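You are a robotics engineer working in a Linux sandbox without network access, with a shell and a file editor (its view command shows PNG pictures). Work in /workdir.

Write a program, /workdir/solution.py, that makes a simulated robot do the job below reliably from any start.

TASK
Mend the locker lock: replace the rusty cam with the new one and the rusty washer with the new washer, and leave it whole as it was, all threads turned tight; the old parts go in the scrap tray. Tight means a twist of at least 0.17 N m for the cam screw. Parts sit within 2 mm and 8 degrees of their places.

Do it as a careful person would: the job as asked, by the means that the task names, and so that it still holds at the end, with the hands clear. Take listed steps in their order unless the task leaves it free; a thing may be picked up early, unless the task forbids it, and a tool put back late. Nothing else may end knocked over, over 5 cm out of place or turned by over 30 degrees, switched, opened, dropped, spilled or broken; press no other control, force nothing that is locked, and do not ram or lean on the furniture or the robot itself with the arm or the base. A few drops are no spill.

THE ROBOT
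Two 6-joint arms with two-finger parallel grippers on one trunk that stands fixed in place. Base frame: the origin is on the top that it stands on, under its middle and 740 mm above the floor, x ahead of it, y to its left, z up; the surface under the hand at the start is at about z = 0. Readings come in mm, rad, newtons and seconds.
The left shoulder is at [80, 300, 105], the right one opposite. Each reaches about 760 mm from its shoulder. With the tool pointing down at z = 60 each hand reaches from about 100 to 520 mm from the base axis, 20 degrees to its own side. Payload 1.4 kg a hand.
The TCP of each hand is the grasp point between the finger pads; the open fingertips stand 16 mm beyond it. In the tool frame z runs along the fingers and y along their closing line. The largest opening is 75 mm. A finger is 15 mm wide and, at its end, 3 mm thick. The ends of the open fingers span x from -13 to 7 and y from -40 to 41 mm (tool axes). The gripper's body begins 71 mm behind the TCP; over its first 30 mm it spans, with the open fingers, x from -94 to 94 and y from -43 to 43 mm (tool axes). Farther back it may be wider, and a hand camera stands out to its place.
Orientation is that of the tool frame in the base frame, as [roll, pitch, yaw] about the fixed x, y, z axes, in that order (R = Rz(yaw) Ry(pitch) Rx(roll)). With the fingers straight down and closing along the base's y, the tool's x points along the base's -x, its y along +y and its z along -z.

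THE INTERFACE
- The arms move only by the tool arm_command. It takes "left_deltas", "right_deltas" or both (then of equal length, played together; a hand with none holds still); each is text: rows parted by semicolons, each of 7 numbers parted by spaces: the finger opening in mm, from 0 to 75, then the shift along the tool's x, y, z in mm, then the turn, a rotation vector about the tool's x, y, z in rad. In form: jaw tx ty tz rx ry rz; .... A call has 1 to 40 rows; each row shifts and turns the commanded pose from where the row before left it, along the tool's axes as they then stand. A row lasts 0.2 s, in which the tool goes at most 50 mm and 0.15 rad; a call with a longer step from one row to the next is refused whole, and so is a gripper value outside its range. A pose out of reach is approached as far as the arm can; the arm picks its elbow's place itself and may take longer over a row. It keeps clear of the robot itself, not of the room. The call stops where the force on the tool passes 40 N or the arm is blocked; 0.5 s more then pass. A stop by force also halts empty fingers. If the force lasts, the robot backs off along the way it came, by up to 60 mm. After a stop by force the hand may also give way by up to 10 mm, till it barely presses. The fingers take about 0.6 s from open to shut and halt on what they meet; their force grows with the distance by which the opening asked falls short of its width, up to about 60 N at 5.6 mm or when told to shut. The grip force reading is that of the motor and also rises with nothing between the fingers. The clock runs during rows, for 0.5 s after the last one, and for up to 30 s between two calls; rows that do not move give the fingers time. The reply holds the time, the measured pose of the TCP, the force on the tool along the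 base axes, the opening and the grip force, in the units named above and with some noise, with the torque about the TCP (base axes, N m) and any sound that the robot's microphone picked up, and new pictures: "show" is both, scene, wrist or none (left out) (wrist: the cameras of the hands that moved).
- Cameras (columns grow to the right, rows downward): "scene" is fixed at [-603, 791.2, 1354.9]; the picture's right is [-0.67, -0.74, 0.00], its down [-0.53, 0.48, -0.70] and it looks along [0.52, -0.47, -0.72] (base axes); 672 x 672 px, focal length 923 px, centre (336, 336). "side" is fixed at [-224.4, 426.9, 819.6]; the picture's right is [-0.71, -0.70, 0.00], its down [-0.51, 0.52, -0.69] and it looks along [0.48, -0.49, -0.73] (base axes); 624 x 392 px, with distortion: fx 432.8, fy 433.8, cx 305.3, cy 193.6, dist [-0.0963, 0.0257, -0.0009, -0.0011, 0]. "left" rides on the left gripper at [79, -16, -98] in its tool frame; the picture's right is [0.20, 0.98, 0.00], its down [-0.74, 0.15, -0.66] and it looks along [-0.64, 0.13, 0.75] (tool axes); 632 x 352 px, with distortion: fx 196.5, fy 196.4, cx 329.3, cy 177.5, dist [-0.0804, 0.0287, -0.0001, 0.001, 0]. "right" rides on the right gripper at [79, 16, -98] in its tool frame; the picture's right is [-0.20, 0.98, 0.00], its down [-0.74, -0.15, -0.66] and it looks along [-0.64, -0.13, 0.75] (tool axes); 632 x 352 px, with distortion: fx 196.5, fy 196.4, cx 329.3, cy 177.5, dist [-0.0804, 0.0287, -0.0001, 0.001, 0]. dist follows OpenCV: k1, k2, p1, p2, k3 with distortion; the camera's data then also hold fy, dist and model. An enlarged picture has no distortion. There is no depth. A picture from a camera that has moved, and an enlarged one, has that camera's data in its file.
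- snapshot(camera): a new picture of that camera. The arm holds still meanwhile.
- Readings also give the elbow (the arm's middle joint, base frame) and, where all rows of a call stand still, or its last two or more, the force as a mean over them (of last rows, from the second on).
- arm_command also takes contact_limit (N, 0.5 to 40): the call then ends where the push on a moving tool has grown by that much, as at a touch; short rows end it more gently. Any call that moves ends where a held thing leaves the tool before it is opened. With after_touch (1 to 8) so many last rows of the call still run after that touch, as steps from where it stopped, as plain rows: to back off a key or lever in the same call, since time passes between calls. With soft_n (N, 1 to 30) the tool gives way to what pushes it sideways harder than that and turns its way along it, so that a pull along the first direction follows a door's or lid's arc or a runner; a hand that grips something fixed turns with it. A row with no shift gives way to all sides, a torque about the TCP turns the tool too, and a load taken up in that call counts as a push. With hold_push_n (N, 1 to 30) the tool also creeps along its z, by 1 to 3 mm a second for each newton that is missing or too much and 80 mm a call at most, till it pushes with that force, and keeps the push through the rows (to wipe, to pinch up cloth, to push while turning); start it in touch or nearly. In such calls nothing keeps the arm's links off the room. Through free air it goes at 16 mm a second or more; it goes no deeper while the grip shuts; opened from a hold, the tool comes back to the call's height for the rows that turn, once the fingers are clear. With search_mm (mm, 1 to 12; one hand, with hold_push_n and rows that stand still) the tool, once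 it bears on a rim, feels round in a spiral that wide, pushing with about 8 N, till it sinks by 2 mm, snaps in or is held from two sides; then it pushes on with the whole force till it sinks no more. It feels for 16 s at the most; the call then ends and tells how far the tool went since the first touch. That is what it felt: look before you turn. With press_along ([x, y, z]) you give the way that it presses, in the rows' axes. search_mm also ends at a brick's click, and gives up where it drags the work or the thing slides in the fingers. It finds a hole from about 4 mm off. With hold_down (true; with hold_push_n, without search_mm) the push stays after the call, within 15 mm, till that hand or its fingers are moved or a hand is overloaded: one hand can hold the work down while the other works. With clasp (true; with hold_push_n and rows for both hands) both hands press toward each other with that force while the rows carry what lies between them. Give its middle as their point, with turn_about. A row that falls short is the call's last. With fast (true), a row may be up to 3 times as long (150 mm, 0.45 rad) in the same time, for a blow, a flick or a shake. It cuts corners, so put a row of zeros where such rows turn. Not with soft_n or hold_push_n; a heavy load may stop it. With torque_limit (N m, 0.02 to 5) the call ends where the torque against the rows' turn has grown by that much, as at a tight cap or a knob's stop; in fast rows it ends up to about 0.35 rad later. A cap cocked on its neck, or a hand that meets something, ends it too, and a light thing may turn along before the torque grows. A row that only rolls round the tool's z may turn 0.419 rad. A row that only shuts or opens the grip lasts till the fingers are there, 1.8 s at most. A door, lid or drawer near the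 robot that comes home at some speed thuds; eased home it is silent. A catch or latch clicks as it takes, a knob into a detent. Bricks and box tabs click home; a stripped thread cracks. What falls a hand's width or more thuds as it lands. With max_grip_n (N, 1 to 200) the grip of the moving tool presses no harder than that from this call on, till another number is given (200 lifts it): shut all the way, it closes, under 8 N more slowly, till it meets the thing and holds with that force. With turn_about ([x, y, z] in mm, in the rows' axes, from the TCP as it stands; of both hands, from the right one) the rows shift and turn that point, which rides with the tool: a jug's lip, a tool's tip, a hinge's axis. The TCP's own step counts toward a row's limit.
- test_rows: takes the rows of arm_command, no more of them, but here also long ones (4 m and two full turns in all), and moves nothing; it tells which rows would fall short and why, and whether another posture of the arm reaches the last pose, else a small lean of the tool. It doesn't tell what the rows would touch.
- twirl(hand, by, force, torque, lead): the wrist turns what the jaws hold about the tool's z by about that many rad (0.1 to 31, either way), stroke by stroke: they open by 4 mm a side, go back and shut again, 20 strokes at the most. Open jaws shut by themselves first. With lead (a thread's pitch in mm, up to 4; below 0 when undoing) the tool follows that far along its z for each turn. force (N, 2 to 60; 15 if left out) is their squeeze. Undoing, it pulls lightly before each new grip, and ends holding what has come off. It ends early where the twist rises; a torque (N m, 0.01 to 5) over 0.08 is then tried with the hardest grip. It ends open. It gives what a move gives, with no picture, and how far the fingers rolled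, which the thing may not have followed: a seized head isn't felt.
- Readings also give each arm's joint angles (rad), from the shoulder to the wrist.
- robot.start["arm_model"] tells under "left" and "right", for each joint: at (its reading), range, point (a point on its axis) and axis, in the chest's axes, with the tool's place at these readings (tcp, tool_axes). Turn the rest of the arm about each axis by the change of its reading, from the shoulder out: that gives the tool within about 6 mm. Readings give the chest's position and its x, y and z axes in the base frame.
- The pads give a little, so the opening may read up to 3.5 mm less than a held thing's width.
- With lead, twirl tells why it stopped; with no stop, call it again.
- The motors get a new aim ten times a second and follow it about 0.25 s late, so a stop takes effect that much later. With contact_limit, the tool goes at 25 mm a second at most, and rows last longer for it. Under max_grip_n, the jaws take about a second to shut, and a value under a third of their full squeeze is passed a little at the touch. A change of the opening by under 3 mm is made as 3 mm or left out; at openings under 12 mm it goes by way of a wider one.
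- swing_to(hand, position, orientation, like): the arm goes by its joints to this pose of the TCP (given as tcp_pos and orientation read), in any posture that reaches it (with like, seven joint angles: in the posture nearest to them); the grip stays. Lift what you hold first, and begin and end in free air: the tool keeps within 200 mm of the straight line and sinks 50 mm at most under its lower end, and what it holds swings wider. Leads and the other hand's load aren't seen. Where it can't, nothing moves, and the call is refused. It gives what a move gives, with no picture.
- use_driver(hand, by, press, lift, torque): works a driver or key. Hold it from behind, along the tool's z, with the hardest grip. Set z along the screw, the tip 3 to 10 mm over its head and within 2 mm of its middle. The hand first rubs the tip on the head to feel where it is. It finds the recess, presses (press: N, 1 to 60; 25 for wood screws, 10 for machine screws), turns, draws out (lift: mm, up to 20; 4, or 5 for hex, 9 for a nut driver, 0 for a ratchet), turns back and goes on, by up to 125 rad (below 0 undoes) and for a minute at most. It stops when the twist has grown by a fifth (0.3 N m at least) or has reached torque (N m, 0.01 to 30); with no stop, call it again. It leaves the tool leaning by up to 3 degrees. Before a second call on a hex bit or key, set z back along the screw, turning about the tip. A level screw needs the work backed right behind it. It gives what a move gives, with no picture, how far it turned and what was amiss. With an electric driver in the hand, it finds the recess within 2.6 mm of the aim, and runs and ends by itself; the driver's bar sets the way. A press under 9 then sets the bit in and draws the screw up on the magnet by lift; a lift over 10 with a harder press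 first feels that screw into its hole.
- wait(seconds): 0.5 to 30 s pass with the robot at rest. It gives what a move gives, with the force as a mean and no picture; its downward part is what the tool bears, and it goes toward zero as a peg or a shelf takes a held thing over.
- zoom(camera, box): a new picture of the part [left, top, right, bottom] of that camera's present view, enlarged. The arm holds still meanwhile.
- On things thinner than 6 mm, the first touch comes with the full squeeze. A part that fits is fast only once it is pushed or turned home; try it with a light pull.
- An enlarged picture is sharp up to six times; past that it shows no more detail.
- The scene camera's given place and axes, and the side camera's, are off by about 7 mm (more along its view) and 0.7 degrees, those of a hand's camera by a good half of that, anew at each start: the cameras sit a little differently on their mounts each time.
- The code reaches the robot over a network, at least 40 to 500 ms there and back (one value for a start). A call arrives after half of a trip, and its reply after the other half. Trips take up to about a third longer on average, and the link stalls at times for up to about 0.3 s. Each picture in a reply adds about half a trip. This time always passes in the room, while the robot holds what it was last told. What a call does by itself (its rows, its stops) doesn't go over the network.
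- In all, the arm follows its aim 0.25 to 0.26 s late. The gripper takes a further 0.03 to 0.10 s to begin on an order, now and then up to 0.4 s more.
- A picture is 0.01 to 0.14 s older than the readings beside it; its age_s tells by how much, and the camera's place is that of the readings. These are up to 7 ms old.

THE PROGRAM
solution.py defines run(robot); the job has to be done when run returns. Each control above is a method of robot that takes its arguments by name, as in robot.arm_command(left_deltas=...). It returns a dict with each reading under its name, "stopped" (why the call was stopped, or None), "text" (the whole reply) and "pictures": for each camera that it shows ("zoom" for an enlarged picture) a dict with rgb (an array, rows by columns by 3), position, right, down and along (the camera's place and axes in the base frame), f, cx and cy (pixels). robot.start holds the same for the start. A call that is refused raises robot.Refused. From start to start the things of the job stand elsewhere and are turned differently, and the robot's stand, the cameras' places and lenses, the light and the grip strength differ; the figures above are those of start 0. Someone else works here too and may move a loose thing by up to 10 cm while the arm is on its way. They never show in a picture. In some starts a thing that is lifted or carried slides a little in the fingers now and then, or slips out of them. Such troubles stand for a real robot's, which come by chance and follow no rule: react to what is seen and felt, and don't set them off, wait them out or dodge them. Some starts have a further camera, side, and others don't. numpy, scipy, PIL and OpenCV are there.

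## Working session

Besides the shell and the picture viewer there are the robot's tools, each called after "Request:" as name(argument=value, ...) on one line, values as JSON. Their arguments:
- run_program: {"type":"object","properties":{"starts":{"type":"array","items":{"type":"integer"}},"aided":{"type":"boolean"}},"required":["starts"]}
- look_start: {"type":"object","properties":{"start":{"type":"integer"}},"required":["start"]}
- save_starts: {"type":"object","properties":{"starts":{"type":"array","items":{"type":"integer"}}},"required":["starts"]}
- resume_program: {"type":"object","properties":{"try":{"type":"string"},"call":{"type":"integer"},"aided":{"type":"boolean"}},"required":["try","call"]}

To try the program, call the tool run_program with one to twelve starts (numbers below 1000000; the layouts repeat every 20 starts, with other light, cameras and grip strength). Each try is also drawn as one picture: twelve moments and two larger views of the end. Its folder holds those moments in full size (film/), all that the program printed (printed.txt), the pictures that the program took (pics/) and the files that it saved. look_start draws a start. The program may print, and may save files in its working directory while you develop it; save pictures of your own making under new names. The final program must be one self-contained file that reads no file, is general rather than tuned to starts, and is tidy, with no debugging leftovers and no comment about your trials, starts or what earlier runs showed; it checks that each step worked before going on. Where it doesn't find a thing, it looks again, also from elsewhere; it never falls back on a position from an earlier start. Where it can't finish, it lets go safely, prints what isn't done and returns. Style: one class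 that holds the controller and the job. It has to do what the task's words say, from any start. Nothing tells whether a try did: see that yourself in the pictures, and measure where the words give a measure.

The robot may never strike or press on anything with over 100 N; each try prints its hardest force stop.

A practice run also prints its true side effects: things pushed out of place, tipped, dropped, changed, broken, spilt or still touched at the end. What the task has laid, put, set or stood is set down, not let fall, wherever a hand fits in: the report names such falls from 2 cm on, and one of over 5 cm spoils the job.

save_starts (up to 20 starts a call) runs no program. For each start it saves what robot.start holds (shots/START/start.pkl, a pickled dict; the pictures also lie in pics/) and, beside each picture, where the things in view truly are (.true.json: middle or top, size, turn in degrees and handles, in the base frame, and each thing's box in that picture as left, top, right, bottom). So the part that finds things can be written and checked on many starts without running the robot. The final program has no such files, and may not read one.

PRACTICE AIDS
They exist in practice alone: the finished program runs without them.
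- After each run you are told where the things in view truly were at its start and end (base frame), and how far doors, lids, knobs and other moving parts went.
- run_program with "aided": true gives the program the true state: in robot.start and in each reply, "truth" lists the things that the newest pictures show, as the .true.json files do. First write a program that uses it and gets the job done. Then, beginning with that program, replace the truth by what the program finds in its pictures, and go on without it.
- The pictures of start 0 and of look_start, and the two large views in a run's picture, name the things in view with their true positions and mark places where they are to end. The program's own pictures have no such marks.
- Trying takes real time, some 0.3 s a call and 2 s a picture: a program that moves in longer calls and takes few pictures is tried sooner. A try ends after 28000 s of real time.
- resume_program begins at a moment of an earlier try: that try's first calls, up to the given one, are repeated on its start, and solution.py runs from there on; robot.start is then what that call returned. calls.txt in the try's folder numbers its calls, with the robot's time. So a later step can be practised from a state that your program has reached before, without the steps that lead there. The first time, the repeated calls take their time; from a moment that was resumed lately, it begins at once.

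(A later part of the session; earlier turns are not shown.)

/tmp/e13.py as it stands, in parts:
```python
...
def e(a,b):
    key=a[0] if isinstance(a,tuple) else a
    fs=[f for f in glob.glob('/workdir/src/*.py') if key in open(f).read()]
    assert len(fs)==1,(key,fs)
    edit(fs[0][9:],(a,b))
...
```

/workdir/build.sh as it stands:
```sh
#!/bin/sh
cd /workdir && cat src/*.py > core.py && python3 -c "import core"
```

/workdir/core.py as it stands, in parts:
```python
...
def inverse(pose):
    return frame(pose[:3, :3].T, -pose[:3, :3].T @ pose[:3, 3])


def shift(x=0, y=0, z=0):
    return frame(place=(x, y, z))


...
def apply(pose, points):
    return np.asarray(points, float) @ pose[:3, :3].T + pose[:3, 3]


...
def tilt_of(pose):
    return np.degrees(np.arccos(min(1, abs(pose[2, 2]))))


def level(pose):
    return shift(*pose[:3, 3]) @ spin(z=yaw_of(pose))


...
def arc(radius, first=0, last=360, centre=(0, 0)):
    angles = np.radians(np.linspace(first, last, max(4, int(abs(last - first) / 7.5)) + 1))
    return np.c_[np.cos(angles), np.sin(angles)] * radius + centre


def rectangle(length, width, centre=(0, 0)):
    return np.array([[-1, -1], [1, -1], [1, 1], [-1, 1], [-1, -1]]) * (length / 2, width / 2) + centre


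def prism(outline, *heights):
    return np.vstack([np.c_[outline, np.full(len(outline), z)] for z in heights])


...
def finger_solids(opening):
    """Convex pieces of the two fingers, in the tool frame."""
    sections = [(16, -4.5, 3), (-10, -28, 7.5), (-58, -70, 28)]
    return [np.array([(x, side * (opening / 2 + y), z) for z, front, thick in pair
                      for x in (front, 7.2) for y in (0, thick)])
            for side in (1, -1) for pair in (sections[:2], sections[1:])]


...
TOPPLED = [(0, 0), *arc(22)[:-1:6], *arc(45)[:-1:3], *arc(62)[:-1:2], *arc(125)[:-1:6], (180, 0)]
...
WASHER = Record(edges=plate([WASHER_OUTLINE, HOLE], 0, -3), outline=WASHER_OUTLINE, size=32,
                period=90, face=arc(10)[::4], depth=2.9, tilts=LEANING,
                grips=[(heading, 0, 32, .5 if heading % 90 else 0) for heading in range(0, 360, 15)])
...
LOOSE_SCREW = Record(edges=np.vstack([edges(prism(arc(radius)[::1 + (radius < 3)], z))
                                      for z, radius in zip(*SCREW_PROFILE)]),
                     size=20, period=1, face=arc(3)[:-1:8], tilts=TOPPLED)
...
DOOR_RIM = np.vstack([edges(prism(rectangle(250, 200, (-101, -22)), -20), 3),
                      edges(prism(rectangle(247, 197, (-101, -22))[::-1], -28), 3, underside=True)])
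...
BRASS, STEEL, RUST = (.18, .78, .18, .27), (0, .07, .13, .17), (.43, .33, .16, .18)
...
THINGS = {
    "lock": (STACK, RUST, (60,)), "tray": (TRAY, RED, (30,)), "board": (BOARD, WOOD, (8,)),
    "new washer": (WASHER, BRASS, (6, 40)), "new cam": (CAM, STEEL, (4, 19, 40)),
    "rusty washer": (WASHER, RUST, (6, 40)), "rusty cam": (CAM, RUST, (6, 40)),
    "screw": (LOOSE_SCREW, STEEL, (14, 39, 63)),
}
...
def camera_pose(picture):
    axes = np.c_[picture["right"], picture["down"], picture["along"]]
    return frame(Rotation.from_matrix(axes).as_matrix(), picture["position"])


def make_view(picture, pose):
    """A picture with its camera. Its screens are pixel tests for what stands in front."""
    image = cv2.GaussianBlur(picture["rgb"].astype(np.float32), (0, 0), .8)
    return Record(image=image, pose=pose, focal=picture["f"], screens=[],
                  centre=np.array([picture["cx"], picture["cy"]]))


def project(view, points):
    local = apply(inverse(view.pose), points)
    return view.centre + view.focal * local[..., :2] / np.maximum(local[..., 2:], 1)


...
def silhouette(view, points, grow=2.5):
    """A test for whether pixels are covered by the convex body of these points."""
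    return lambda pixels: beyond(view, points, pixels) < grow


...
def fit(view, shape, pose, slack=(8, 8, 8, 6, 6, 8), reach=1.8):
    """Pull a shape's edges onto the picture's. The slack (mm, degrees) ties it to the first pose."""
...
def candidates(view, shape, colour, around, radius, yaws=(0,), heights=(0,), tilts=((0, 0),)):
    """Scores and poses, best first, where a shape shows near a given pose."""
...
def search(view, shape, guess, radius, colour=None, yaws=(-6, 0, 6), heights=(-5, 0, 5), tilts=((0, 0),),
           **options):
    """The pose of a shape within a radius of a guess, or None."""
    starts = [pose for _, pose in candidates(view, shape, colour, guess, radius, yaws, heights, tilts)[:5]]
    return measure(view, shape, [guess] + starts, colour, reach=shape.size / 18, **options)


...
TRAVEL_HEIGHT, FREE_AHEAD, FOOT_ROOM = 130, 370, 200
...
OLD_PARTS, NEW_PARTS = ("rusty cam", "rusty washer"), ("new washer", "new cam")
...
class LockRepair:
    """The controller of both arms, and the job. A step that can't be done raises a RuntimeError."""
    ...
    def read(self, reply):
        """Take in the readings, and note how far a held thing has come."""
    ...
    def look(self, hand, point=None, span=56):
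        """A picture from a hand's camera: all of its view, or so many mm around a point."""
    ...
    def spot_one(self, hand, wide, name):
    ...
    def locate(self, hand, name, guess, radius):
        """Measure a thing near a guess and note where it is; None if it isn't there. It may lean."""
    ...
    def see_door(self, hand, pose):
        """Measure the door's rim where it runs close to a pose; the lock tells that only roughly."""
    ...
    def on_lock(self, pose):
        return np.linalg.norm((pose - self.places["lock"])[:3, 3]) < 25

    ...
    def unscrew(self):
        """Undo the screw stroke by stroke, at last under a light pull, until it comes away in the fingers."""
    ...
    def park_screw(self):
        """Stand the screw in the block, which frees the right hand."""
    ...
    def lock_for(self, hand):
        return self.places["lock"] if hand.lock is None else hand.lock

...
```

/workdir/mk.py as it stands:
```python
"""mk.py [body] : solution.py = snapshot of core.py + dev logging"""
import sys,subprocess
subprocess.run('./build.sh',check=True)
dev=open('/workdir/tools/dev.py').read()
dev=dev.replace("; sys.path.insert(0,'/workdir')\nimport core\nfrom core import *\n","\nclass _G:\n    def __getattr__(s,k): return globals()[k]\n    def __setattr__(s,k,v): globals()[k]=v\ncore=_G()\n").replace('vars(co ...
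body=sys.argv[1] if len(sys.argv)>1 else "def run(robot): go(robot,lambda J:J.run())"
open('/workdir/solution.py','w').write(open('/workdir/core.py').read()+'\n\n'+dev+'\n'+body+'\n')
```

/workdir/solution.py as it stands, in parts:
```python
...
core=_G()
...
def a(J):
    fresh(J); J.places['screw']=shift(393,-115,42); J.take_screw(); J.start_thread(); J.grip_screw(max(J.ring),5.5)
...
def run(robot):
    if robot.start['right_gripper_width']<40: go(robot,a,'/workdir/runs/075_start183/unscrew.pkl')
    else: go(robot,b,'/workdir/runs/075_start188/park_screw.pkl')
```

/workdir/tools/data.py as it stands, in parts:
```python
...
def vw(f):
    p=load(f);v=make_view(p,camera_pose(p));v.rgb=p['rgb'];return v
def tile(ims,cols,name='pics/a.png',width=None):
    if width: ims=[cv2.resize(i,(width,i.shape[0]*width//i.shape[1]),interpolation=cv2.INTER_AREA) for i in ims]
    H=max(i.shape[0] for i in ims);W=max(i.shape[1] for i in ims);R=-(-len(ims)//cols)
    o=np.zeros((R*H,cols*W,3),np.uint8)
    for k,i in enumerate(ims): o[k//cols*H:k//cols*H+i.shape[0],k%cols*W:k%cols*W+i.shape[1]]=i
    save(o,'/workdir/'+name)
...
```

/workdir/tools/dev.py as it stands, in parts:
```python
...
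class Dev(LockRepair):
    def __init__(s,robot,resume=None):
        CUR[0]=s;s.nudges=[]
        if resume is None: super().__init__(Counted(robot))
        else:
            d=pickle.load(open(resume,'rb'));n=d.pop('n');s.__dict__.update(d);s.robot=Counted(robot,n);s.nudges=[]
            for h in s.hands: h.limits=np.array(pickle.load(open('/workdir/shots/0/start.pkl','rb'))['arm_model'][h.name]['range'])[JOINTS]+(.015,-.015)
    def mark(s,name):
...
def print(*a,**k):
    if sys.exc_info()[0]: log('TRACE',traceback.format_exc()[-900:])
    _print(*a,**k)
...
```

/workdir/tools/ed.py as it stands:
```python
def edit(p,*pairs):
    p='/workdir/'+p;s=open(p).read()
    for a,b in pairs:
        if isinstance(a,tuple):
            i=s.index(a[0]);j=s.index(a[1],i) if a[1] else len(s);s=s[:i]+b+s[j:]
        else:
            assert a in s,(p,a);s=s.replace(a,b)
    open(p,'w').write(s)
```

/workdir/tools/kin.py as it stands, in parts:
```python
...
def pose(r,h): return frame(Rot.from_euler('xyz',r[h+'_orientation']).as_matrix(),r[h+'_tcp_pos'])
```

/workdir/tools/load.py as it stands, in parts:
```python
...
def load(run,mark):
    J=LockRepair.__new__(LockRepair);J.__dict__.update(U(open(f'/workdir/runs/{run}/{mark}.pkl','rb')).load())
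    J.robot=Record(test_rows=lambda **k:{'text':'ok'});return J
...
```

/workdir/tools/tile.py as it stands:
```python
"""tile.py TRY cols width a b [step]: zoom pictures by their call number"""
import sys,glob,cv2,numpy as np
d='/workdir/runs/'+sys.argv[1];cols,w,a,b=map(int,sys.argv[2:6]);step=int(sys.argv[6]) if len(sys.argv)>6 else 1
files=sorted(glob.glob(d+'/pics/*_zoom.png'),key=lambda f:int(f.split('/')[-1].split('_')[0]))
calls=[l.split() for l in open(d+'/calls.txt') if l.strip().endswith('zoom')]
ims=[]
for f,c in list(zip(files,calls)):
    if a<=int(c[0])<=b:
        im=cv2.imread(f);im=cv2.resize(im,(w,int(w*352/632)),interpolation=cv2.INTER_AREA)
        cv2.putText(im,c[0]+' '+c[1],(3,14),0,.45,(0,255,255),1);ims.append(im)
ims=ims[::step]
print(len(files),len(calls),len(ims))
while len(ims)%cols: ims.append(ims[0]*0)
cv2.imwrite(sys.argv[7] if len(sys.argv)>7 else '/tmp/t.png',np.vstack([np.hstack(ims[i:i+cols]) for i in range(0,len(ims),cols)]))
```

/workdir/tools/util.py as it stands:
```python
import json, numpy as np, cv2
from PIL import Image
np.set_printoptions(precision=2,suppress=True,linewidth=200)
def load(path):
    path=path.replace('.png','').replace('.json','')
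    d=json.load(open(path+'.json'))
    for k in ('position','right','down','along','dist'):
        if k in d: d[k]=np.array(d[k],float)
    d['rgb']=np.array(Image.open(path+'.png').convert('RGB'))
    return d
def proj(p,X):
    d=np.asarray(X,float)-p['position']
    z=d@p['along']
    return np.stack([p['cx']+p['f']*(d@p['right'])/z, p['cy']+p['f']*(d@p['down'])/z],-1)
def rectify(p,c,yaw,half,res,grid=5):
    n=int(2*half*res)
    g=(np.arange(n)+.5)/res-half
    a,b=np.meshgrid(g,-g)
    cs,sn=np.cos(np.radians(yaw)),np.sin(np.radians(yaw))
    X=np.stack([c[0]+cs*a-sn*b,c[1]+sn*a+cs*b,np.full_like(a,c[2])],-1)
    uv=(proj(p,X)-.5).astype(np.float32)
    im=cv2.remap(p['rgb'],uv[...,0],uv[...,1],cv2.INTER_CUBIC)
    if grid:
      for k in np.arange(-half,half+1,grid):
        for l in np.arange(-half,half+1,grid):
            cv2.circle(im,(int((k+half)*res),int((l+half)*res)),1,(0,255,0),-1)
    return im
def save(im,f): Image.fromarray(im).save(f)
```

```bash
cd /workdir; cut -c1-130 runs/077_start183/log.txt | head -40; echo; grep -av "fit WASHER NO 0.[0-4]" runs/076_start188/log.txt | cut -c1-130 | head -30; python3 tools/tile.py 077_start183 4 380 0 400 1 /tmp/t1.png; head -3 runs/077_start183/calls.txt; ls runs/077_start183/pics | head -12 | tr '\n' ' '
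```

```text
159   fit LOOSE_SCREW OK 0.55 0.71 [437.76 -65.48  24.59] yaw 0.2 [1.  5.9]
159 find ['right', 'screw'] ->  w 60.1 24.1 t 389.2
160   fit ? OK 0.86 0.48 [437.55 -67.7   43.04] yaw 94.8 [-1.  -0.3]
162   fit LOOSE_SCREW NO 0.28 0.72 [450.45 -90.17  34.04] yaw 0.0 [2.8 5.6]
162   fit LOOSE_SCREW NO 0.36 0.70 [457.92 -90.98  12.4 ] yaw -10.7 [46.2 14. ]
167   fit LOOSE_SCREW NO 0.50 0.72 [ 476.66 -103.81    6.24] yaw -0.2 [4.8 5.9]
167   fit LOOSE_SCREW NO 0.52 0.70 [ 471.73 -101.07   12.11] yaw 0.8 [-12.4  -4.5]
168   fit LOOSE_SCREW NO 0.53 0.71 [ 467.39 -100.96   16.72] yaw 0.2 [-4.2  7.4]
168   fit LOOSE_SCREW NO 0.49 0.73 [456.84 -96.88  29.04] yaw 0.1 [2.  3.2]
169   fit LOOSE_SCREW NO 0.43 0.71 [438.13 -91.96  51.11] yaw 0.9 [-2.4 15.1]
169   fit LOOSE_SCREW NO 0.44 0.72 [438.31 -92.14  51.01] yaw 1.3 [-2.4 18.3]
171   fit LOOSE_SCREW NO 0.43 0.72 [458.61 -97.44  26.76] yaw 0.7 [-3.   5.5]
171   fit LOOSE_SCREW NO 0.44 0.70 [460.35 -98.56  24.96] yaw 0.3 [-8.2 16.2]
172   fit LOOSE_SCREW NO 0.37 0.72 [443.49 -92.45  44.43] yaw 0.0 [-3.6  1.2]
172   fit LOOSE_SCREW NO 0.37 0.72 [443.37 -92.41  44.56] yaw 0.0 [-3.6  1.2]
175   fit LOOSE_SCREW NO 0.41 0.71 [242.61 -66.1   -8.04] yaw 0.0 [-2.1  5.2]
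175   fit LOOSE_SCREW NO 0.42 0.71 [242.56 -66.15  -7.92] yaw 0.0 [-2.2  5.1]
176   fit LOOSE_SCREW NO 0.43 0.71 [ 242.29 -248.71   22.63] yaw -0.5 [ 3.4 -1.7]
176   fit LOOSE_SCREW NO 0.46 0.69 [ 246.1  -250.49   16.93] yaw -0.0 [-18.5   5.5]
179   fit LOOSE_SCREW NO 0.36 0.71 [ 228.46 -262.85   16.8 ] yaw 3.3 [-2.7 11.2]
179   fit LOOSE_SCREW NO 0.36 0.71 [ 228.46 -262.85   16.8 ] yaw 3.3 [-2.7 11.2]
180   fit LOOSE_SCREW NO 0.36 0.72 [451.16 -73.15  29.01] yaw 0.1 [ 3.5 -5.3]
180   fit LOOSE_SCREW NO 0.47 0.55 [438.48 -81.37  46.25] yaw -179.4 [48.4 -3.8]
183   fit LOOSE_SCREW NO 0.44 0.69 [235.57 -66.91  -3.41] yaw -0.4 [0.5 3. ]
183   fit LOOSE_SCREW NO 0.45 0.69 [235.86 -66.28  -4.92] yaw 0.0 [0.7 2.9]
187   fit LOOSE_SCREW NO 0.31 0.72 [275.61 172.9   -3.12] yaw -0.1 [6.6 5.2]
187   fit LOOSE_SCREW NO 0.34 0.62 [262.39 168.91  23.36] yaw 9.2 [ 11.5 -42.3]
188   fit LOOSE_SCREW NO 0.31 0.71 [244.14 173.95  51.38] yaw -0.6 [ 3.8 -1.2]
188   fit LOOSE_SCREW NO 0.34 0.71 [231.09 174.98  65.7 ] yaw 179.9 [-49.8   1.1]
191   fit LOOSE_SCREW NO 0.16 0.70 [254.53 170.54  48.4 ] yaw -0.1 [-4.4 -4.7]
191   fit LOOSE_SCREW NO 0.37 0.56 [257.63 169.42  53.44] yaw 2.4 [  3.4 -36.4]
194   fit LOOSE_SCREW NO 0.22 0.68 [263.81 167.17  17.36] yaw 0.4 [-4.1 -2.5]
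194   fit LOOSE_SCREW NO 0.34 0.62 [274.77 165.31   1.82] yaw 6.3 [  7.9 -42.9]
198   fit LOOSE_SCREW NO 0.41 0.73 [ 448.19 -403.6    47.28] yaw 0.1 [ 5.8 -3.9]
198   fit LOOSE_SCREW NO 0.44 0.70 [ 427.61 -392.98   65.46] yaw 2.0 [-13.3  13.1]
199   fit LOOSE_SCREW NO 0.42 0.71 [ 484.16 -420.95   12.18] yaw -0.1 [6.2 4.6]
199   fit LOOSE_SCREW NO 0.53 0.57 [ 496.37 -430.26   -0.59] yaw 78.4 [ 36.2 -29. ]
202   fit LOOSE_SCREW NO 0.48 0.72 [251.07 -73.01   7.68] yaw -0.8 [ 2.2 -1.1]
202   fit LOOSE_SCREW NO 0.47 0.72 [251.62 -72.83   6.85] yaw -0.4 [ 2.5 -1.7]
203   fit LOOSE_SCREW NO 0.44 0.72 [217.85 -84.9   58.34] yaw 1.0 [4.6 0.6]

236   plan right cost 9.7 h330 l10 open 46 slack 15
238 pick ['.', 'new washer'] -> False w 42.0 60.0 t 521.3
293   fit WASHER NO 0.53 0.73 [ 313.43 -123.95   -2.16] yaw 91.0 [ 0.3 -1.8]
293   fit WASHER NO 0.52 0.73 [ 316.18 -131.42  -12.6 ] yaw 83.2 [-2.1 -8.2]
UNFINISHED not found: new washer ['f', 'fit_new', 'fetch', 'f', 'find', 'f', 'survey']
TRACE t):
  File "solution.py", line 1925, in go
    try: body(J)
         ~~~~^^^
  File "solution.py", line 1938, in b
    fresh(J); J.fit_new('new washer')
              ~~~~~~~~~^^^^^^^^^^^^^^
  File "solution.py", line 1867, in f
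    r=getattr(LockRepair,name)(s,*a);s.mark('_'.join([name,*a]).replace(' ','_'));return r
  File "solution.py", line 1745, in fit_new
    hand = self.fetch(name)
  File "solution.py", line 1558, in fetch
    self.find(plan.hand, name)
    ~~~~~~~~~^^^^^^^^^^^^^^^^^
  File "solution.py", line 1861, in f
    r=getattr(LockRepair,name)(s,*a,**k)
  File "solution.py", line 914, in find
    self.survey([name], hand)
    ~~~~~~~~~~~^^^^^^^^^^^^^^
  File "solution.py", line 1861, in f
    r=getattr(LockRepair,name)(s,*a,**k)
  File "solution.py", line 898, in survey
    raise RuntimeError("not found: " + ", ".join(names))
<run_path>.RuntimeError: not found: new washer

52 96 52
1 3.3 s arm_command
2 4.5 s wait
3 4.6 s zoom
240_zoom.json 240_zoom.png 241_zoom.json 241_zoom.png 243_zoom.json 243_zoom.png 248_zoom.json 248_zoom.png 249_zoom.json 249_zoom.png 250_zoom.json 250_zoom.png 
```

```bash
cd /workdir; cat > /tmp/r3.py <<'E'
import sys,pickle,time; sys.path[:0]=['/workdir','/workdir/tools']
from data import *
np.set_printoptions(precision=1,suppress=True,linewidth=200)
def pics(run):
    d='/workdir/runs/'+run
    files=sorted(glob.glob(d+'/pics/*_zoom.png'),key=lambda f:int(f.split('/')[-1].split('_')[0]))
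    calls=[int(l.split()[0]) for l in open(d+'/calls.txt') if l.strip().endswith('zoom')]
    return dict(zip(calls[-len(files):],files))
def ray(v,px,z):
    d=v.pose[:3,:3]@np.r_[(np.array(px)-v.centre)/v.focal,1];return v.pose[:3,3]+d*(z-v.pose[2,3])/d[2]
if __name__=='__main__':
    P=pics('074_start183');v=vw(P[197]);print(v.rgb.shape,v.focal,v.pose[:3,3])
    px=(352*632/700,203*632/700);g=shift(*ray(v,px,39));print(g[:3,3])
    for tilts,hs in ((((0,0),),np.linspace(-12,12,3)),(TOPPLED,(-8,4))):
      for rad in (60,20):
        c=candidates(v,LOOSE_SCREW,STEEL,g,rad,(0,),hs,tilts)[:5]
        for s,p in c:
            f=fit(v,LOOSE_SCREW,p,reach=20/18);print(rad,round(s,2),p[:3,3],round(tilt_of(p)),'->',round(f.score,2),f.pose[:3,3],round(tilt_of(f.pose)))
    ims=[cv2.resize(v.rgb[int(px[1])-40:int(px[1])+40,int(px[0])-40:int(px[0])+40],(480,480),interpolation=cv2.INTER_CUBIC)]
    Q=pics('077_start183');K=sorted(Q)
    tile(ims+[cv2.resize(vw(Q[k]).rgb,(480,267)) for k in K[:11]],3,'pics/a.png')
E
python3 /tmp/r3.py
```

```text
(351, 632, 3) 513.7 [ 445.4 -172.3  215.2]
[ 401.7 -102.6   39. ]
60 0.82 [436.7 -62.6  27. ] 0 -> 0.6 [436.  -61.9  24.9] 5
60 0.77 [437.2 -69.4  39. ] 0 -> 0.6 [436.  -63.2  27.1] 6
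60 0.69 [438.5 -76.3  51. ] 0 -> 0.49 [438.  -76.9  53.5] 5
20 0.58 [ 400.3 -102.6   39. ] 0 -> 0.6 [ 401.1 -102.5   38.7] 9
20 0.57 [ 403.5 -108.5   51. ] 0 -> 0.51 [ 402.9 -107.6   49.1] 4
20 0.53 [398.1 -98.5  27. ] 0 -> 0.57 [398.1 -98.3  27. ] 2
60 0.81 [435.8 -63.5  31. ] 22 -> 0.54 [435.7 -60.1  24.1] 21
60 0.8 [436.7 -64.9  31. ] 0 -> 0.6 [436.  -62.1  25.4] 5
60 0.79 [435.3 -64.4  31. ] 22 -> 0.53 [435.2 -60.8  23.4] 23
60 0.78 [437.2 -63.5  31. ] 22 -> 0.52 [436.6 -57.9  20.2] 26
60 0.77 [436.7 -63.1  31. ] 22 -> 0.54 [436.2 -58.2  22.5] 27
20 0.6 [ 402.2 -105.4   43. ] 45 -> 0.61 [ 401.2 -103.7   38.9] 50
20 0.6 [ 402.2 -104.9   43. ] 45 -> 0.62 [ 401.6 -103.7   40. ] 46
20 0.6 [ 402.2 -105.4   43. ] 45 -> 0.61 [ 400.3 -102.6   35.8] 42
20 0.6 [ 403.1 -104.9   43. ] 22 -> 0.59 [ 404.  -106.    46.1] 19
20 0.6 [ 401.7 -104.9   43. ] 45 -> 0.6 [ 402.3 -105.3   45. ] 51
```

View /workdir/pics/a.png

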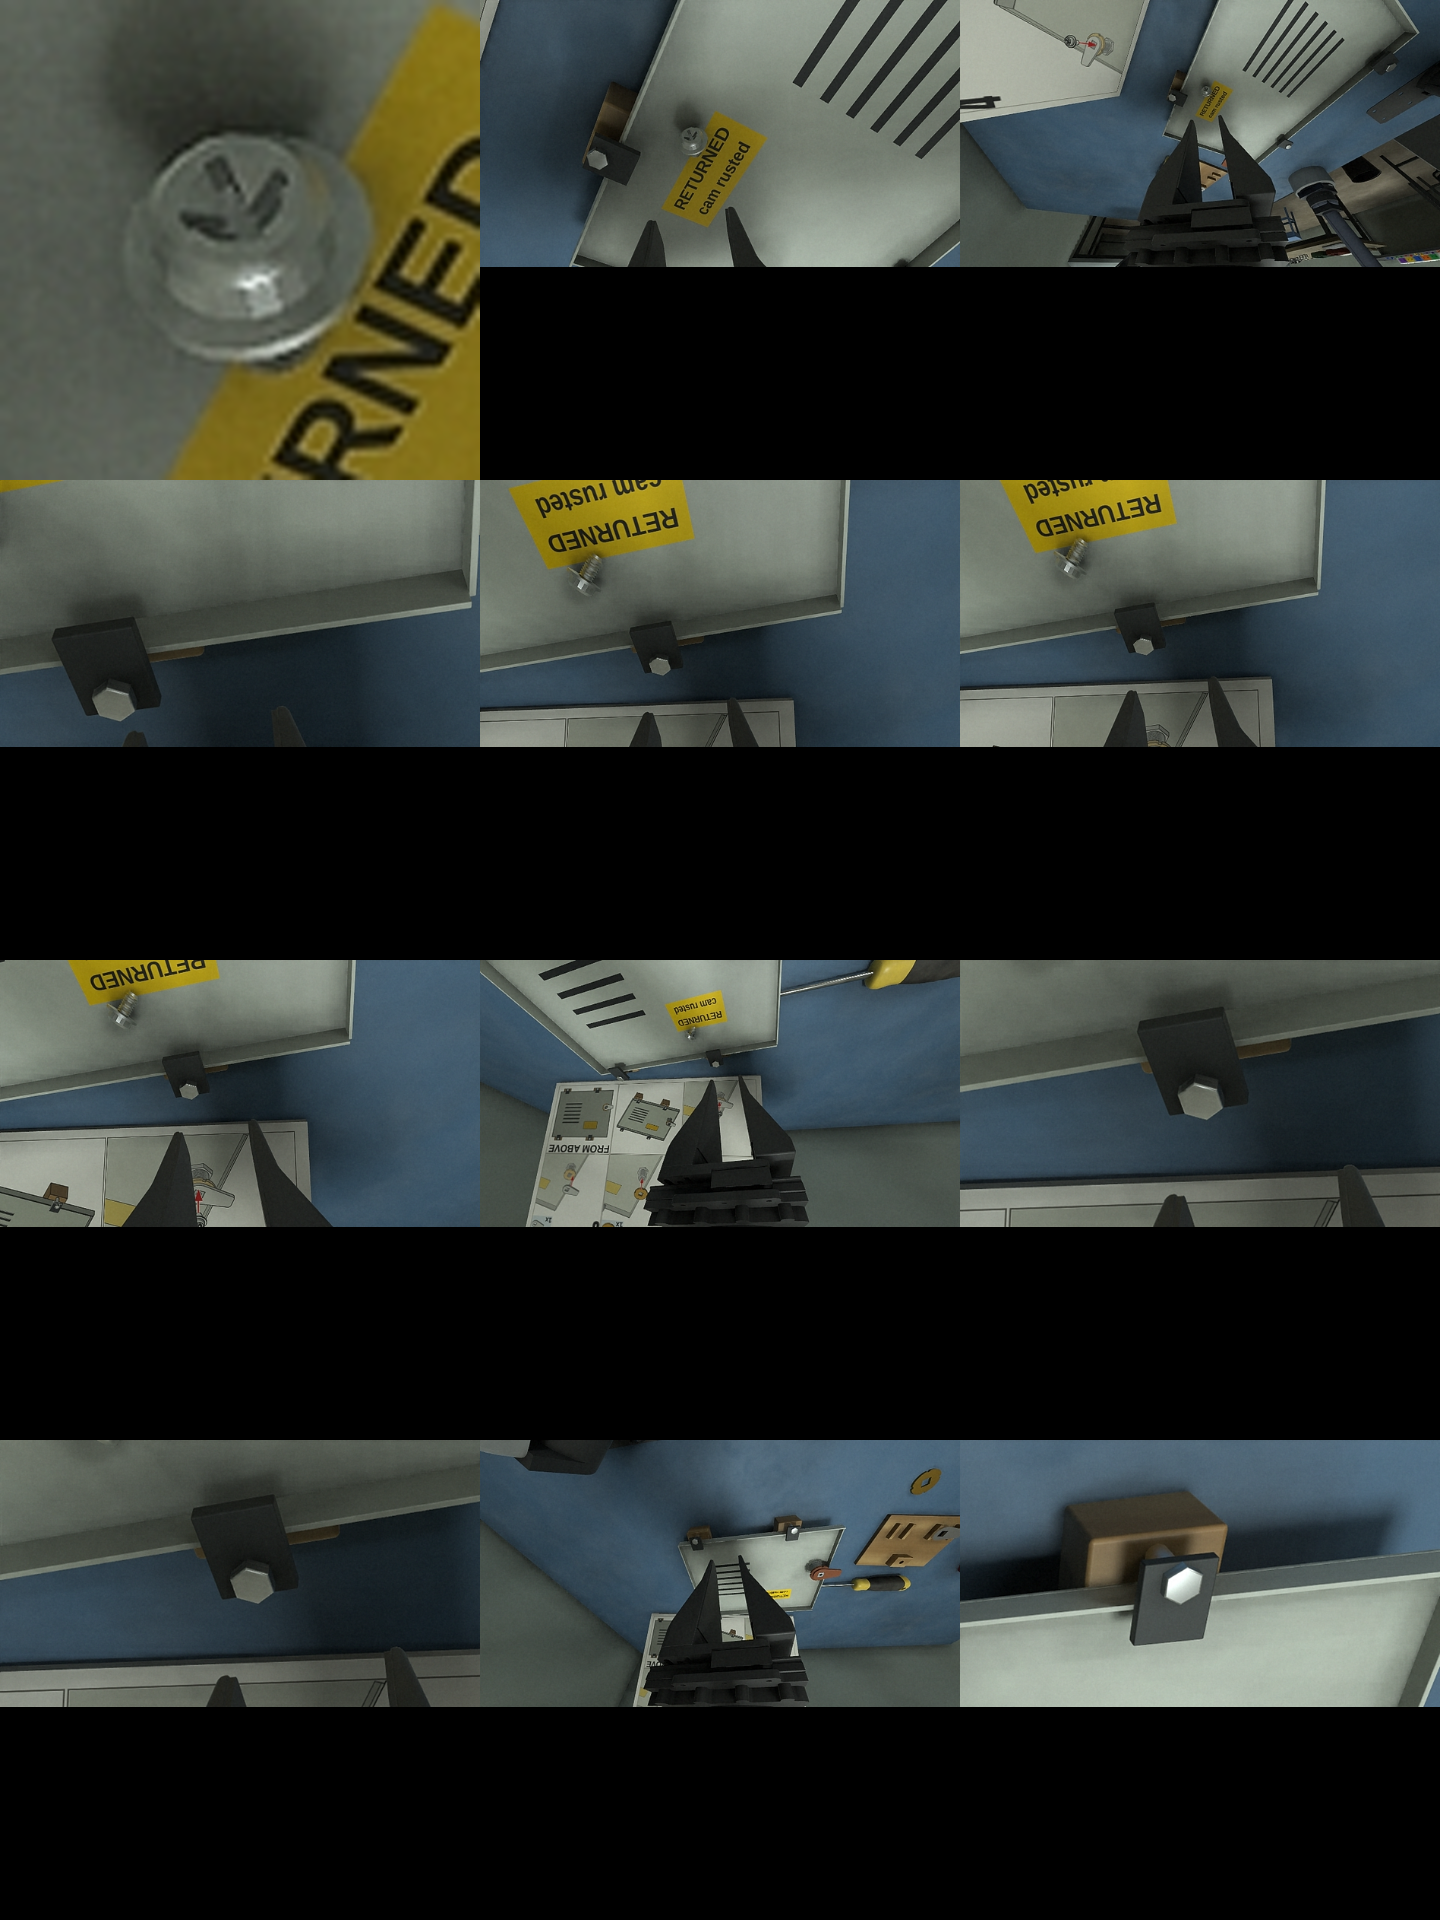

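```bash
cd /workdir; cat > /tmp/e14.py <<'E'
exec(open('/tmp/e13.py').read().split("e('''DRAG")[0])
e('''# Obstacles: the middle''','''DOOR_PANEL = prism(rectangle(250, 200, (-101, -22)), -20, -28)
BOLTS = [prism(arc(19, centre=at)[::4], -12) for at in product((-54, -200), (-133, 89))]

# Obstacles: the middle''')
e(('''    def spot_one(self, hand, wide, name):''','''    def locate('''),'''    def spot_one(self, hand, wide, name):
        """Look closely at the likeliest places in a wide picture, one after another."""
        shape, colour, heights = THINGS[name]
        wide = Record(**vars(wide) | {"screens": wide.screens + self.decoys(wide, name)})
        ground = shift(*apply(hand.pose, (-20, 0, 0))[:2])
        for _ in range(4 if shape.size < 50 else 2):
            score, guess = candidates(wide, shape, colour, ground, 230, range(0, shape.period, 12), heights)[0]
            if score < .38:
                break
            if self.locate(hand, name, guess, 14 + shape.size / 5) is not None:
                return True
            wide.screens.append(silhouette(wide, apply(guess, prism(arc(min(shape.size / 2, 25))[::4], 0))))
        return False

    def decoys(self, view, name):
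        """Screens for what looks like a thing but isn't: the bolts on the door's clamps pass for the screw."""
        return [silhouette(view, apply(self.places["door"], bolt)) for bolt in BOLTS if name == "screw"]

''')
e('''        anew = radius > 10
''','''        view.screens += self.decoys(view, name)
        anew = radius > 10
''')
e('''        if pose is None and anew and len(heights) > 1:
''','''        if pose is None and name in OLD_PARTS + NEW_PARTS and guess[2, 3] < 25 and self.see_door(hand, guess):
            past = Record(**vars(view))
            past.screens = view.screens + [silhouette(view, apply(self.places["door"], DOOR_PANEL))]
            pose = search(past, shape, guess, radius, colour, yaws, steps, least=.62, share=.3)
        if pose is None and anew and len(heights) > 1:
''')
e(('''    def see_door(self, hand, pose):''','''    def on_lock('''),'''    def see_door(self, hand, pose):
        """Measure the door's rim, which the lock tells only roughly. Tells whether it runs close to a pose."""
        if not self.ring:
            return False
        door = self.places["door"] = level(self.lock_for(hand))
        near = shift(*(inverse(door) @ pose)[:2, 3], -20)
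        rim = DOOR_RIM - np.r_[near[:3, 3], np.zeros(4)]
        distances = np.linalg.norm(rim[:, :2], axis=1)
        if distances.min() > 80 or self.on_lock(pose):
            return False
        seen = search(self.look(hand), Record(edges=rim[distances < 110], size=60), door @ near, 20,
                      yaws=(-4, 0, 4), heights=(0,), least=.7, share=.15, slack=(8, 8, 2, 2, 2, 4))
        if seen is not None:
            self.places["door"] = level(seen) @ inverse(near)
        return seen is not None and distances.min() < 45

''')
E
python3 /tmp/e14.py; ./build.sh; awk 'length>112' core.py
cat > /tmp/r4.py <<'E'
exec(open('/tmp/r3.py').read().split("if __name__")[0])
class R:
    start=pickle.load(open('/workdir/shots/0/start.pkl','rb'));Refused=ValueError
R.start.setdefault('stopped',None)
def job(f):
    J=LockRepair(R());d=pickle.load(open('/workdir/runs/'+f,'rb'));d.pop('n');J.__dict__.update(d);return J
def view(J,h,f,w):
    p=load(f);h.pose=camera_pose(p)@inverse(h.stated_mount);v=make_view(p,h.pose@h.mount);v.rgb=p['rgb']
    v.screens=[silhouette(v,apply(h.pose,s),4) for s in finger_solids(w)];return v
if __name__=='__main__':
    J=job('075_start183/unscrew.pkl');h=J.right;Q=pics('077_start183');ims=[]
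    for k in sorted(Q):
        v=view(J,h,Q[k],24)
        if v.focal>250 or len(ims)>=6: continue
        im=v.rgb.copy()
        for b in BOLTS: cv2.polylines(im,[project(v,apply(J.places['door'],b)).astype(np.int32)],True,(0,255,0))
        w=Record(**vars(v));w.screens=v.screens+J.decoys(v,'screw');ground=shift(*apply(h.pose,(-20,0,0))[:2]);out=[]
        for i in range(4):
            s,g=candidates(w,LOOSE_SCREW,STEEL,ground,230,(0,),(14,39,63))[0];out.append((round(float(s),2),g[:3,3].round()))
            cv2.putText(im,str(i),tuple(project(v,g[:3,3]).astype(int)),0,.6,(255,0,255),2)
            w.screens.append(silhouette(w,apply(g,prism(arc(10)[::4],0))))
        print(k,out);ims.append(im)
    tile(ims,2,'pics/a.png')
E
python3 /tmp/r4.py
```

```text
205 [(0.72, array([ 270., -114.,   63.])), (0.72, array([ 408., -113.,   39.])), (0.66, array([559., -75.,  39.])), (0.6, array([ 441., -109.,   39.]))]
215 [(0.58, array([ 401., -111.,   39.])), (0.55, array([ 593., -221.,   63.])), (0.48, array([ 500., -248.,   63.])), (0.46, array([ 604., -264.,   14.]))]
219 [(0.88, array([292., -30.,  63.])), (0.8, array([287., -11.,  39.])), (0.74, array([ 440., -369.,   63.])), (0.6, array([236.,   4.,  14.]))]
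223 [(0.86, array([298., -26.,  39.])), (0.65, array([281., -66.,  63.])), (0.63, array([ 511., -429.,   14.])), (0.59, array([ 242., -280.,   39.]))]
227 [(0.81, array([237., 117.,  63.])), (0.77, array([317.,  -7.,  39.])), (0.7, array([177.,  95.,  14.])), (0.67, array([ 451., -302.,   63.]))]
231 [(0.86, array([263., 177.,  14.])), (0.72, array([307., -38.,  39.])), (0.7, array([371., -34.,  63.])), (0.68, array([242., 282.,  39.]))]
```

View /workdir/pics/a.png

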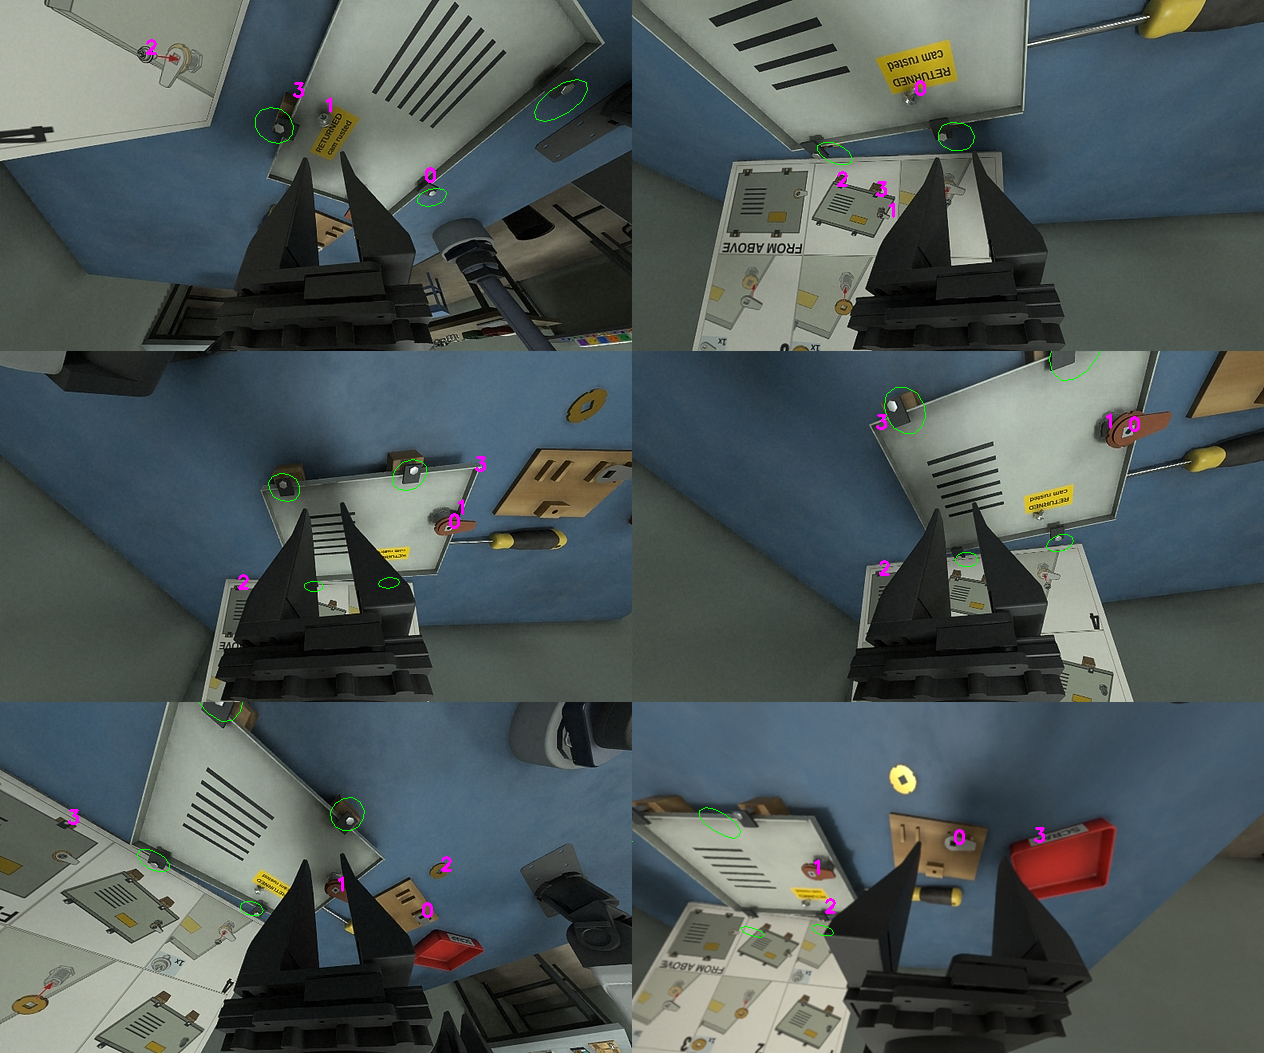

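```bash
cd /workdir; cat > /tmp/e15.py <<'E'
exec(open('/tmp/e13.py').read().split("e('''DRAG")[0])
e('''        for _ in range(4 if shape.size < 50 else 2):''','''        small = shape.size < 50
        for _ in range(5 if small else 2):''')
e('''            if self.locate(hand, name, guess, 14 + shape.size / 5) is not None:
                return True
            wide''','''            drawn = small and guess[0, 3] > LEAFLET_FROM
            if not drawn and self.locate(hand, name, guess, 14 + shape.size / 5) is not None:
                return True
            wide''')
e('''TRAVEL_HEIGHT, FREE_AHEAD, FOOT_ROOM = 130, 370, 200
''','''TRAVEL_HEIGHT, FREE_AHEAD, FOOT_ROOM = 130, 370, 200
LEAFLET_FROM = 500  # what looks like a part beyond this x is a drawing on the leaflet
''')
E
python3 /tmp/e15.py; ./build.sh; awk 'length>112' core.py
cat > /tmp/r5.py <<'E'
exec(open('/tmp/r4.py').read().split("if __name__=='__main__':\n    J")[0])
import core
J=job('075_start188/park_screw.pkl');h=J.left
_m=core.measure
def m(view,shape,starts,colour=None,least=.55,share=.25,**o):
    b=max((fit(view,shape,p,**o) for p in starts),key=lambda e:e.score);r=_m(view,shape,starts,colour,least,share,**o)
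    print('    ',shape.size,round(b.score,2),round(b.share,2),b.pose[:3,3],round(tilt_of(b.pose)),r is not None);return r
core.measure=m
A=pics('074_start188');B=pics('076_start188');kb=sorted(B)
def trial(P,wide,zoom,w=42):
    print('==',wide,zoom)
    seq=[P[zoom],P[wide]]
    J.look=lambda hand,point=None,span=0: view(J,h,P[wide] if point is None else P[zoom],w)
    v=view(J,h,P[wide],w);ground=shift(*apply(h.pose,(-20,0,0))[:2]);out=[];hit=None
    for i in range(5):
        s,g=candidates(v,WASHER,BRASS,ground,230,range(0,90,12),(6,40))[0];out.append((round(float(s),2),g[:3,3].round()))
        if np.linalg.norm(g[:2,3]-(316,-133))<45 and hit is None: hit=g
        v.screens.append(silhouette(v,apply(g,prism(arc(16)[::4],0))))
    print(out)
    if zoom!=wide and hit is not None:
        J.locate(h,'new washer',hit,20)
        print('  forced door:',J.see_door(h,hit));z=view(J,h,P[zoom],w);z.screens.append(silhouette(z,apply(J.places['door'],DOOR_PANEL)))
        search(z,WASHER,hit,20,BRASS,range(0,90,10),np.linspace(-10,10,3),least=.62,share=.3)
trial(A,276,277);trial(A,334,335);trial(A,244,244);trial(A,248,248);trial(B,kb[-2],kb[-1])
E
python3 /tmp/r5.py
```

```text
== 276 277
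[(0.68, array([ 311., -114.,    6.])), (0.65, array([339.,  39.,   6.])), (0.51, array([311., 120.,   6.])), (0.33, array([ 314., -159.,   40.])), (0.21, array([302., 118.,  40.]))]
     32 0.49 0.73 [ 312.9 -124.6   -2.4] 1 False
     60 0.9 0.67 [304.5 -98.5  44.7] 1 True
     32 0.84 0.62 [ 312.8 -124.4   -2.1] 1 True
     60 0.9 0.67 [304.5 -98.5  44.7] 1 True
  forced door: True
     32 0.84 0.62 [ 312.8 -124.4   -2.1] 1 True
== 334 335
[(0.69, array([ 311., -114.,    6.])), (0.65, array([339.,  39.,   6.])), (0.52, array([313., 120.,   6.])), (0.3, array([ 314., -158.,   40.])), (0.22, array([308., 120.,   6.]))]
     32 0.73 0.73 [ 313.2 -124.3   -2.4] 1 True
     60 0.86 0.67 [298.4 -97.5  44.9] 1 True
  forced door: True
     32 0.84 0.62 [ 313.2 -124.3   -2.4] 1 True
== 244 244
[(0.5, array([337.,  36.,   6.])), (0.47, array([306., 112.,   6.])), (0.24, array([163.,  -8.,   6.])), (0.21, array([299., 113.,   6.])), (0.19, array([157.,  13.,  40.]))]
== 248 248
[(0.66, array([307., 114.,   6.])), (0.51, array([332.,  38.,   6.])), (0.26, array([291., 126.,  40.])), (0.2, array([402., 168.,   6.])), (0.18, array([376., 167.,  40.]))]
== 290 292
[(0.59, array([302.,  95.,   6.])), (0.47, array([289., 149.,  40.])), (0.25, array([287., 155.,  40.])), (0.24, array([315.,  80.,  40.])), (0.22, array([286., 157.,  40.]))]
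```

```bash
cd /workdir; python3 mk.py "def fresh(J):
    J.failed=[]
    for h in J.hands: h.held=None
    J.read(J.robot.wait(seconds=.5))
    for h in J.hands: h.jaw=round(h.width)
    J.aim_here()
def a(J):
    fresh(J); J.places['screw']=shift(402,-103,42); J.take_screw()
def b(J):
    fresh(J); J.make_room(J.left); J.travel(J.left,J.viewpoint(J.left,340,80,30))
    if not J.spot(J.left,['new washer']):
        J.survey=lambda *a: 1/0
        J.fetch('new washer')
def run(robot):
    if robot.start['right_gripper_width']<40: go(robot,a,'/workdir/runs/075_start183/unscrew.pkl')
    else: go(robot,b,'/workdir/runs/075_start188/park_screw.pkl')"
```

```text
(no output)
```

Request:
resume_program(try="074_start188", call=225)

```text
start 188: the program ran to its end; ended at 533 s after 10 calls; force stops 0; side effects: none; picture: runs/078_start188/film.png
truly, at the start (base frame, mm): new washer middle [238.0, -83.0, 2.0], turned -9.0 degrees; new cam middle [122.0, 30.0, 18.0], turned -108.0 degrees; cam screw middle [250.0, -140.0, 57.0], turned -90.0 degrees; rusty cam middle [250.0, -129.0, 58.0], turned -90.0 degrees; rusty washer middle [250.0, -140.0, 55.0], turned -90.0 degrees; scrap tray top [359.0, 221.0, 4.0], turned -103.0 degrees; red scrap tray middle [359.0, 221.0, 15.0], turned -103.0 degrees; leaflet middle [532.0, -248.0, 133.0], turned -94.0 degrees; cross screwdriver middle [339.0, 24.0, 15.0], turned -69.0 degrees; spares board middle [135.0, -10.0, 10.0], turned -108.0 degrees
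truly, at the end (base frame, mm): new washer middle [316.0, -133.0, 2.0], turned -8.0 degrees; new cam middle [122.0, 30.0, 18.0], turned -108.0 degrees; cam screw middle [167.0, -19.0, 18.0], turned 7.0 degrees; rusty cam middle [361.0, 245.0, 6.0], turned -11.0 degrees; rusty washer middle [355.0, 203.0, 6.0], turned -31.0 degrees; scrap tray top [359.0, 221.0, 4.0], turned -103.0 degrees; cross screwdriver middle [339.0, 24.0, 15.0], turned -69.0 degrees; red scrap tray middle [359.0, 221.0, 15.0], turned -103.0 degrees; leaflet middle [532.0, -248.0, 133.0], turned -94.0 degrees; spares board middle [135.0, -10.0, 10.0], turned -108.0 degrees
```

Request:
resume_program(try="074_start183", call=196)

```text
start 183: the program ran to its end; ended at 607 s after 125 calls; force stops 0; side effects: none; picture: runs/079_start183/film.png
truly, at the start (base frame, mm): new washer middle [187.0, 101.0, 2.0], turned -68.0 degrees; new cam middle [268.0, 174.0, 18.0], turned -98.0 degrees; cam screw middle [300.0, -40.0, 57.0], turned -90.0 degrees; rusty cam middle [300.0, -29.0, 58.0], turned -90.0 degrees; rusty washer middle [300.0, -40.0, 55.0], turned -90.0 degrees; scrap tray top [301.0, 326.0, 4.0], turned -69.0 degrees; red scrap tray middle [301.0, 326.0, 15.0], turned -69.0 degrees; leaflet middle [574.0, -256.0, 133.0], turned -97.0 degrees; spares board middle [288.0, 137.0, 10.0], turned -98.0 degrees; cross screwdriver middle [383.0, 75.0, 15.0], turned -89.0 degrees
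truly, at the end (base frame, mm): new washer middle [187.0, 101.0, 2.0], turned -68.0 degrees; new cam middle [268.0, 174.0, 18.0], turned -98.0 degrees; cam screw middle [393.0, -115.0, 37.0], turned 47.0 degrees; rusty cam middle [300.0, -30.0, 59.0], turned -90.0 degrees; rusty washer middle [300.0, -40.0, 56.0], turned -90.0 degrees; scrap tray top [301.0, 326.0, 4.0], turned -69.0 degrees; red scrap tray middle [301.0, 326.0, 15.0], turned -69.0 degrees; spares board middle [288.0, 137.0, 10.0], turned -98.0 degrees; cross screwdriver middle [383.0, 75.0, 15.0], turned -89.0 degrees; leaflet middle [574.0, -256.0, 133.0], turned -97.0 degrees
                                                    ~~~~~~~~~~~~^^
  File "solution.py", line 1888, in f
    r=getattr(LockRepair,name)(s,*a);s.mark('_'.join([name,*a]).replace(' ','_'));return r
  File "solution.py", line 1300, in take_screw
    self.find(hand, "screw")
    ~~~~~~~~~^^^^^^^^^^^^^^^
  File "solution.py", line 1882, in f
    r=getattr(LockRepair,name)(s,*a,**k)
  File "solution.py", line 935, in find
    self.survey([name], hand)
    ~~~~~~~~~~~^^^^^^^^^^^^^^
  File "solution.py", line 1882, in f
    r=getattr(LockRepair,name)(s,*a,**k)
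  File "solution.py", line 919, in survey
    raise RuntimeError("not found: " + ", ".join(names))
<run_path>.RuntimeError: not found: screw
```

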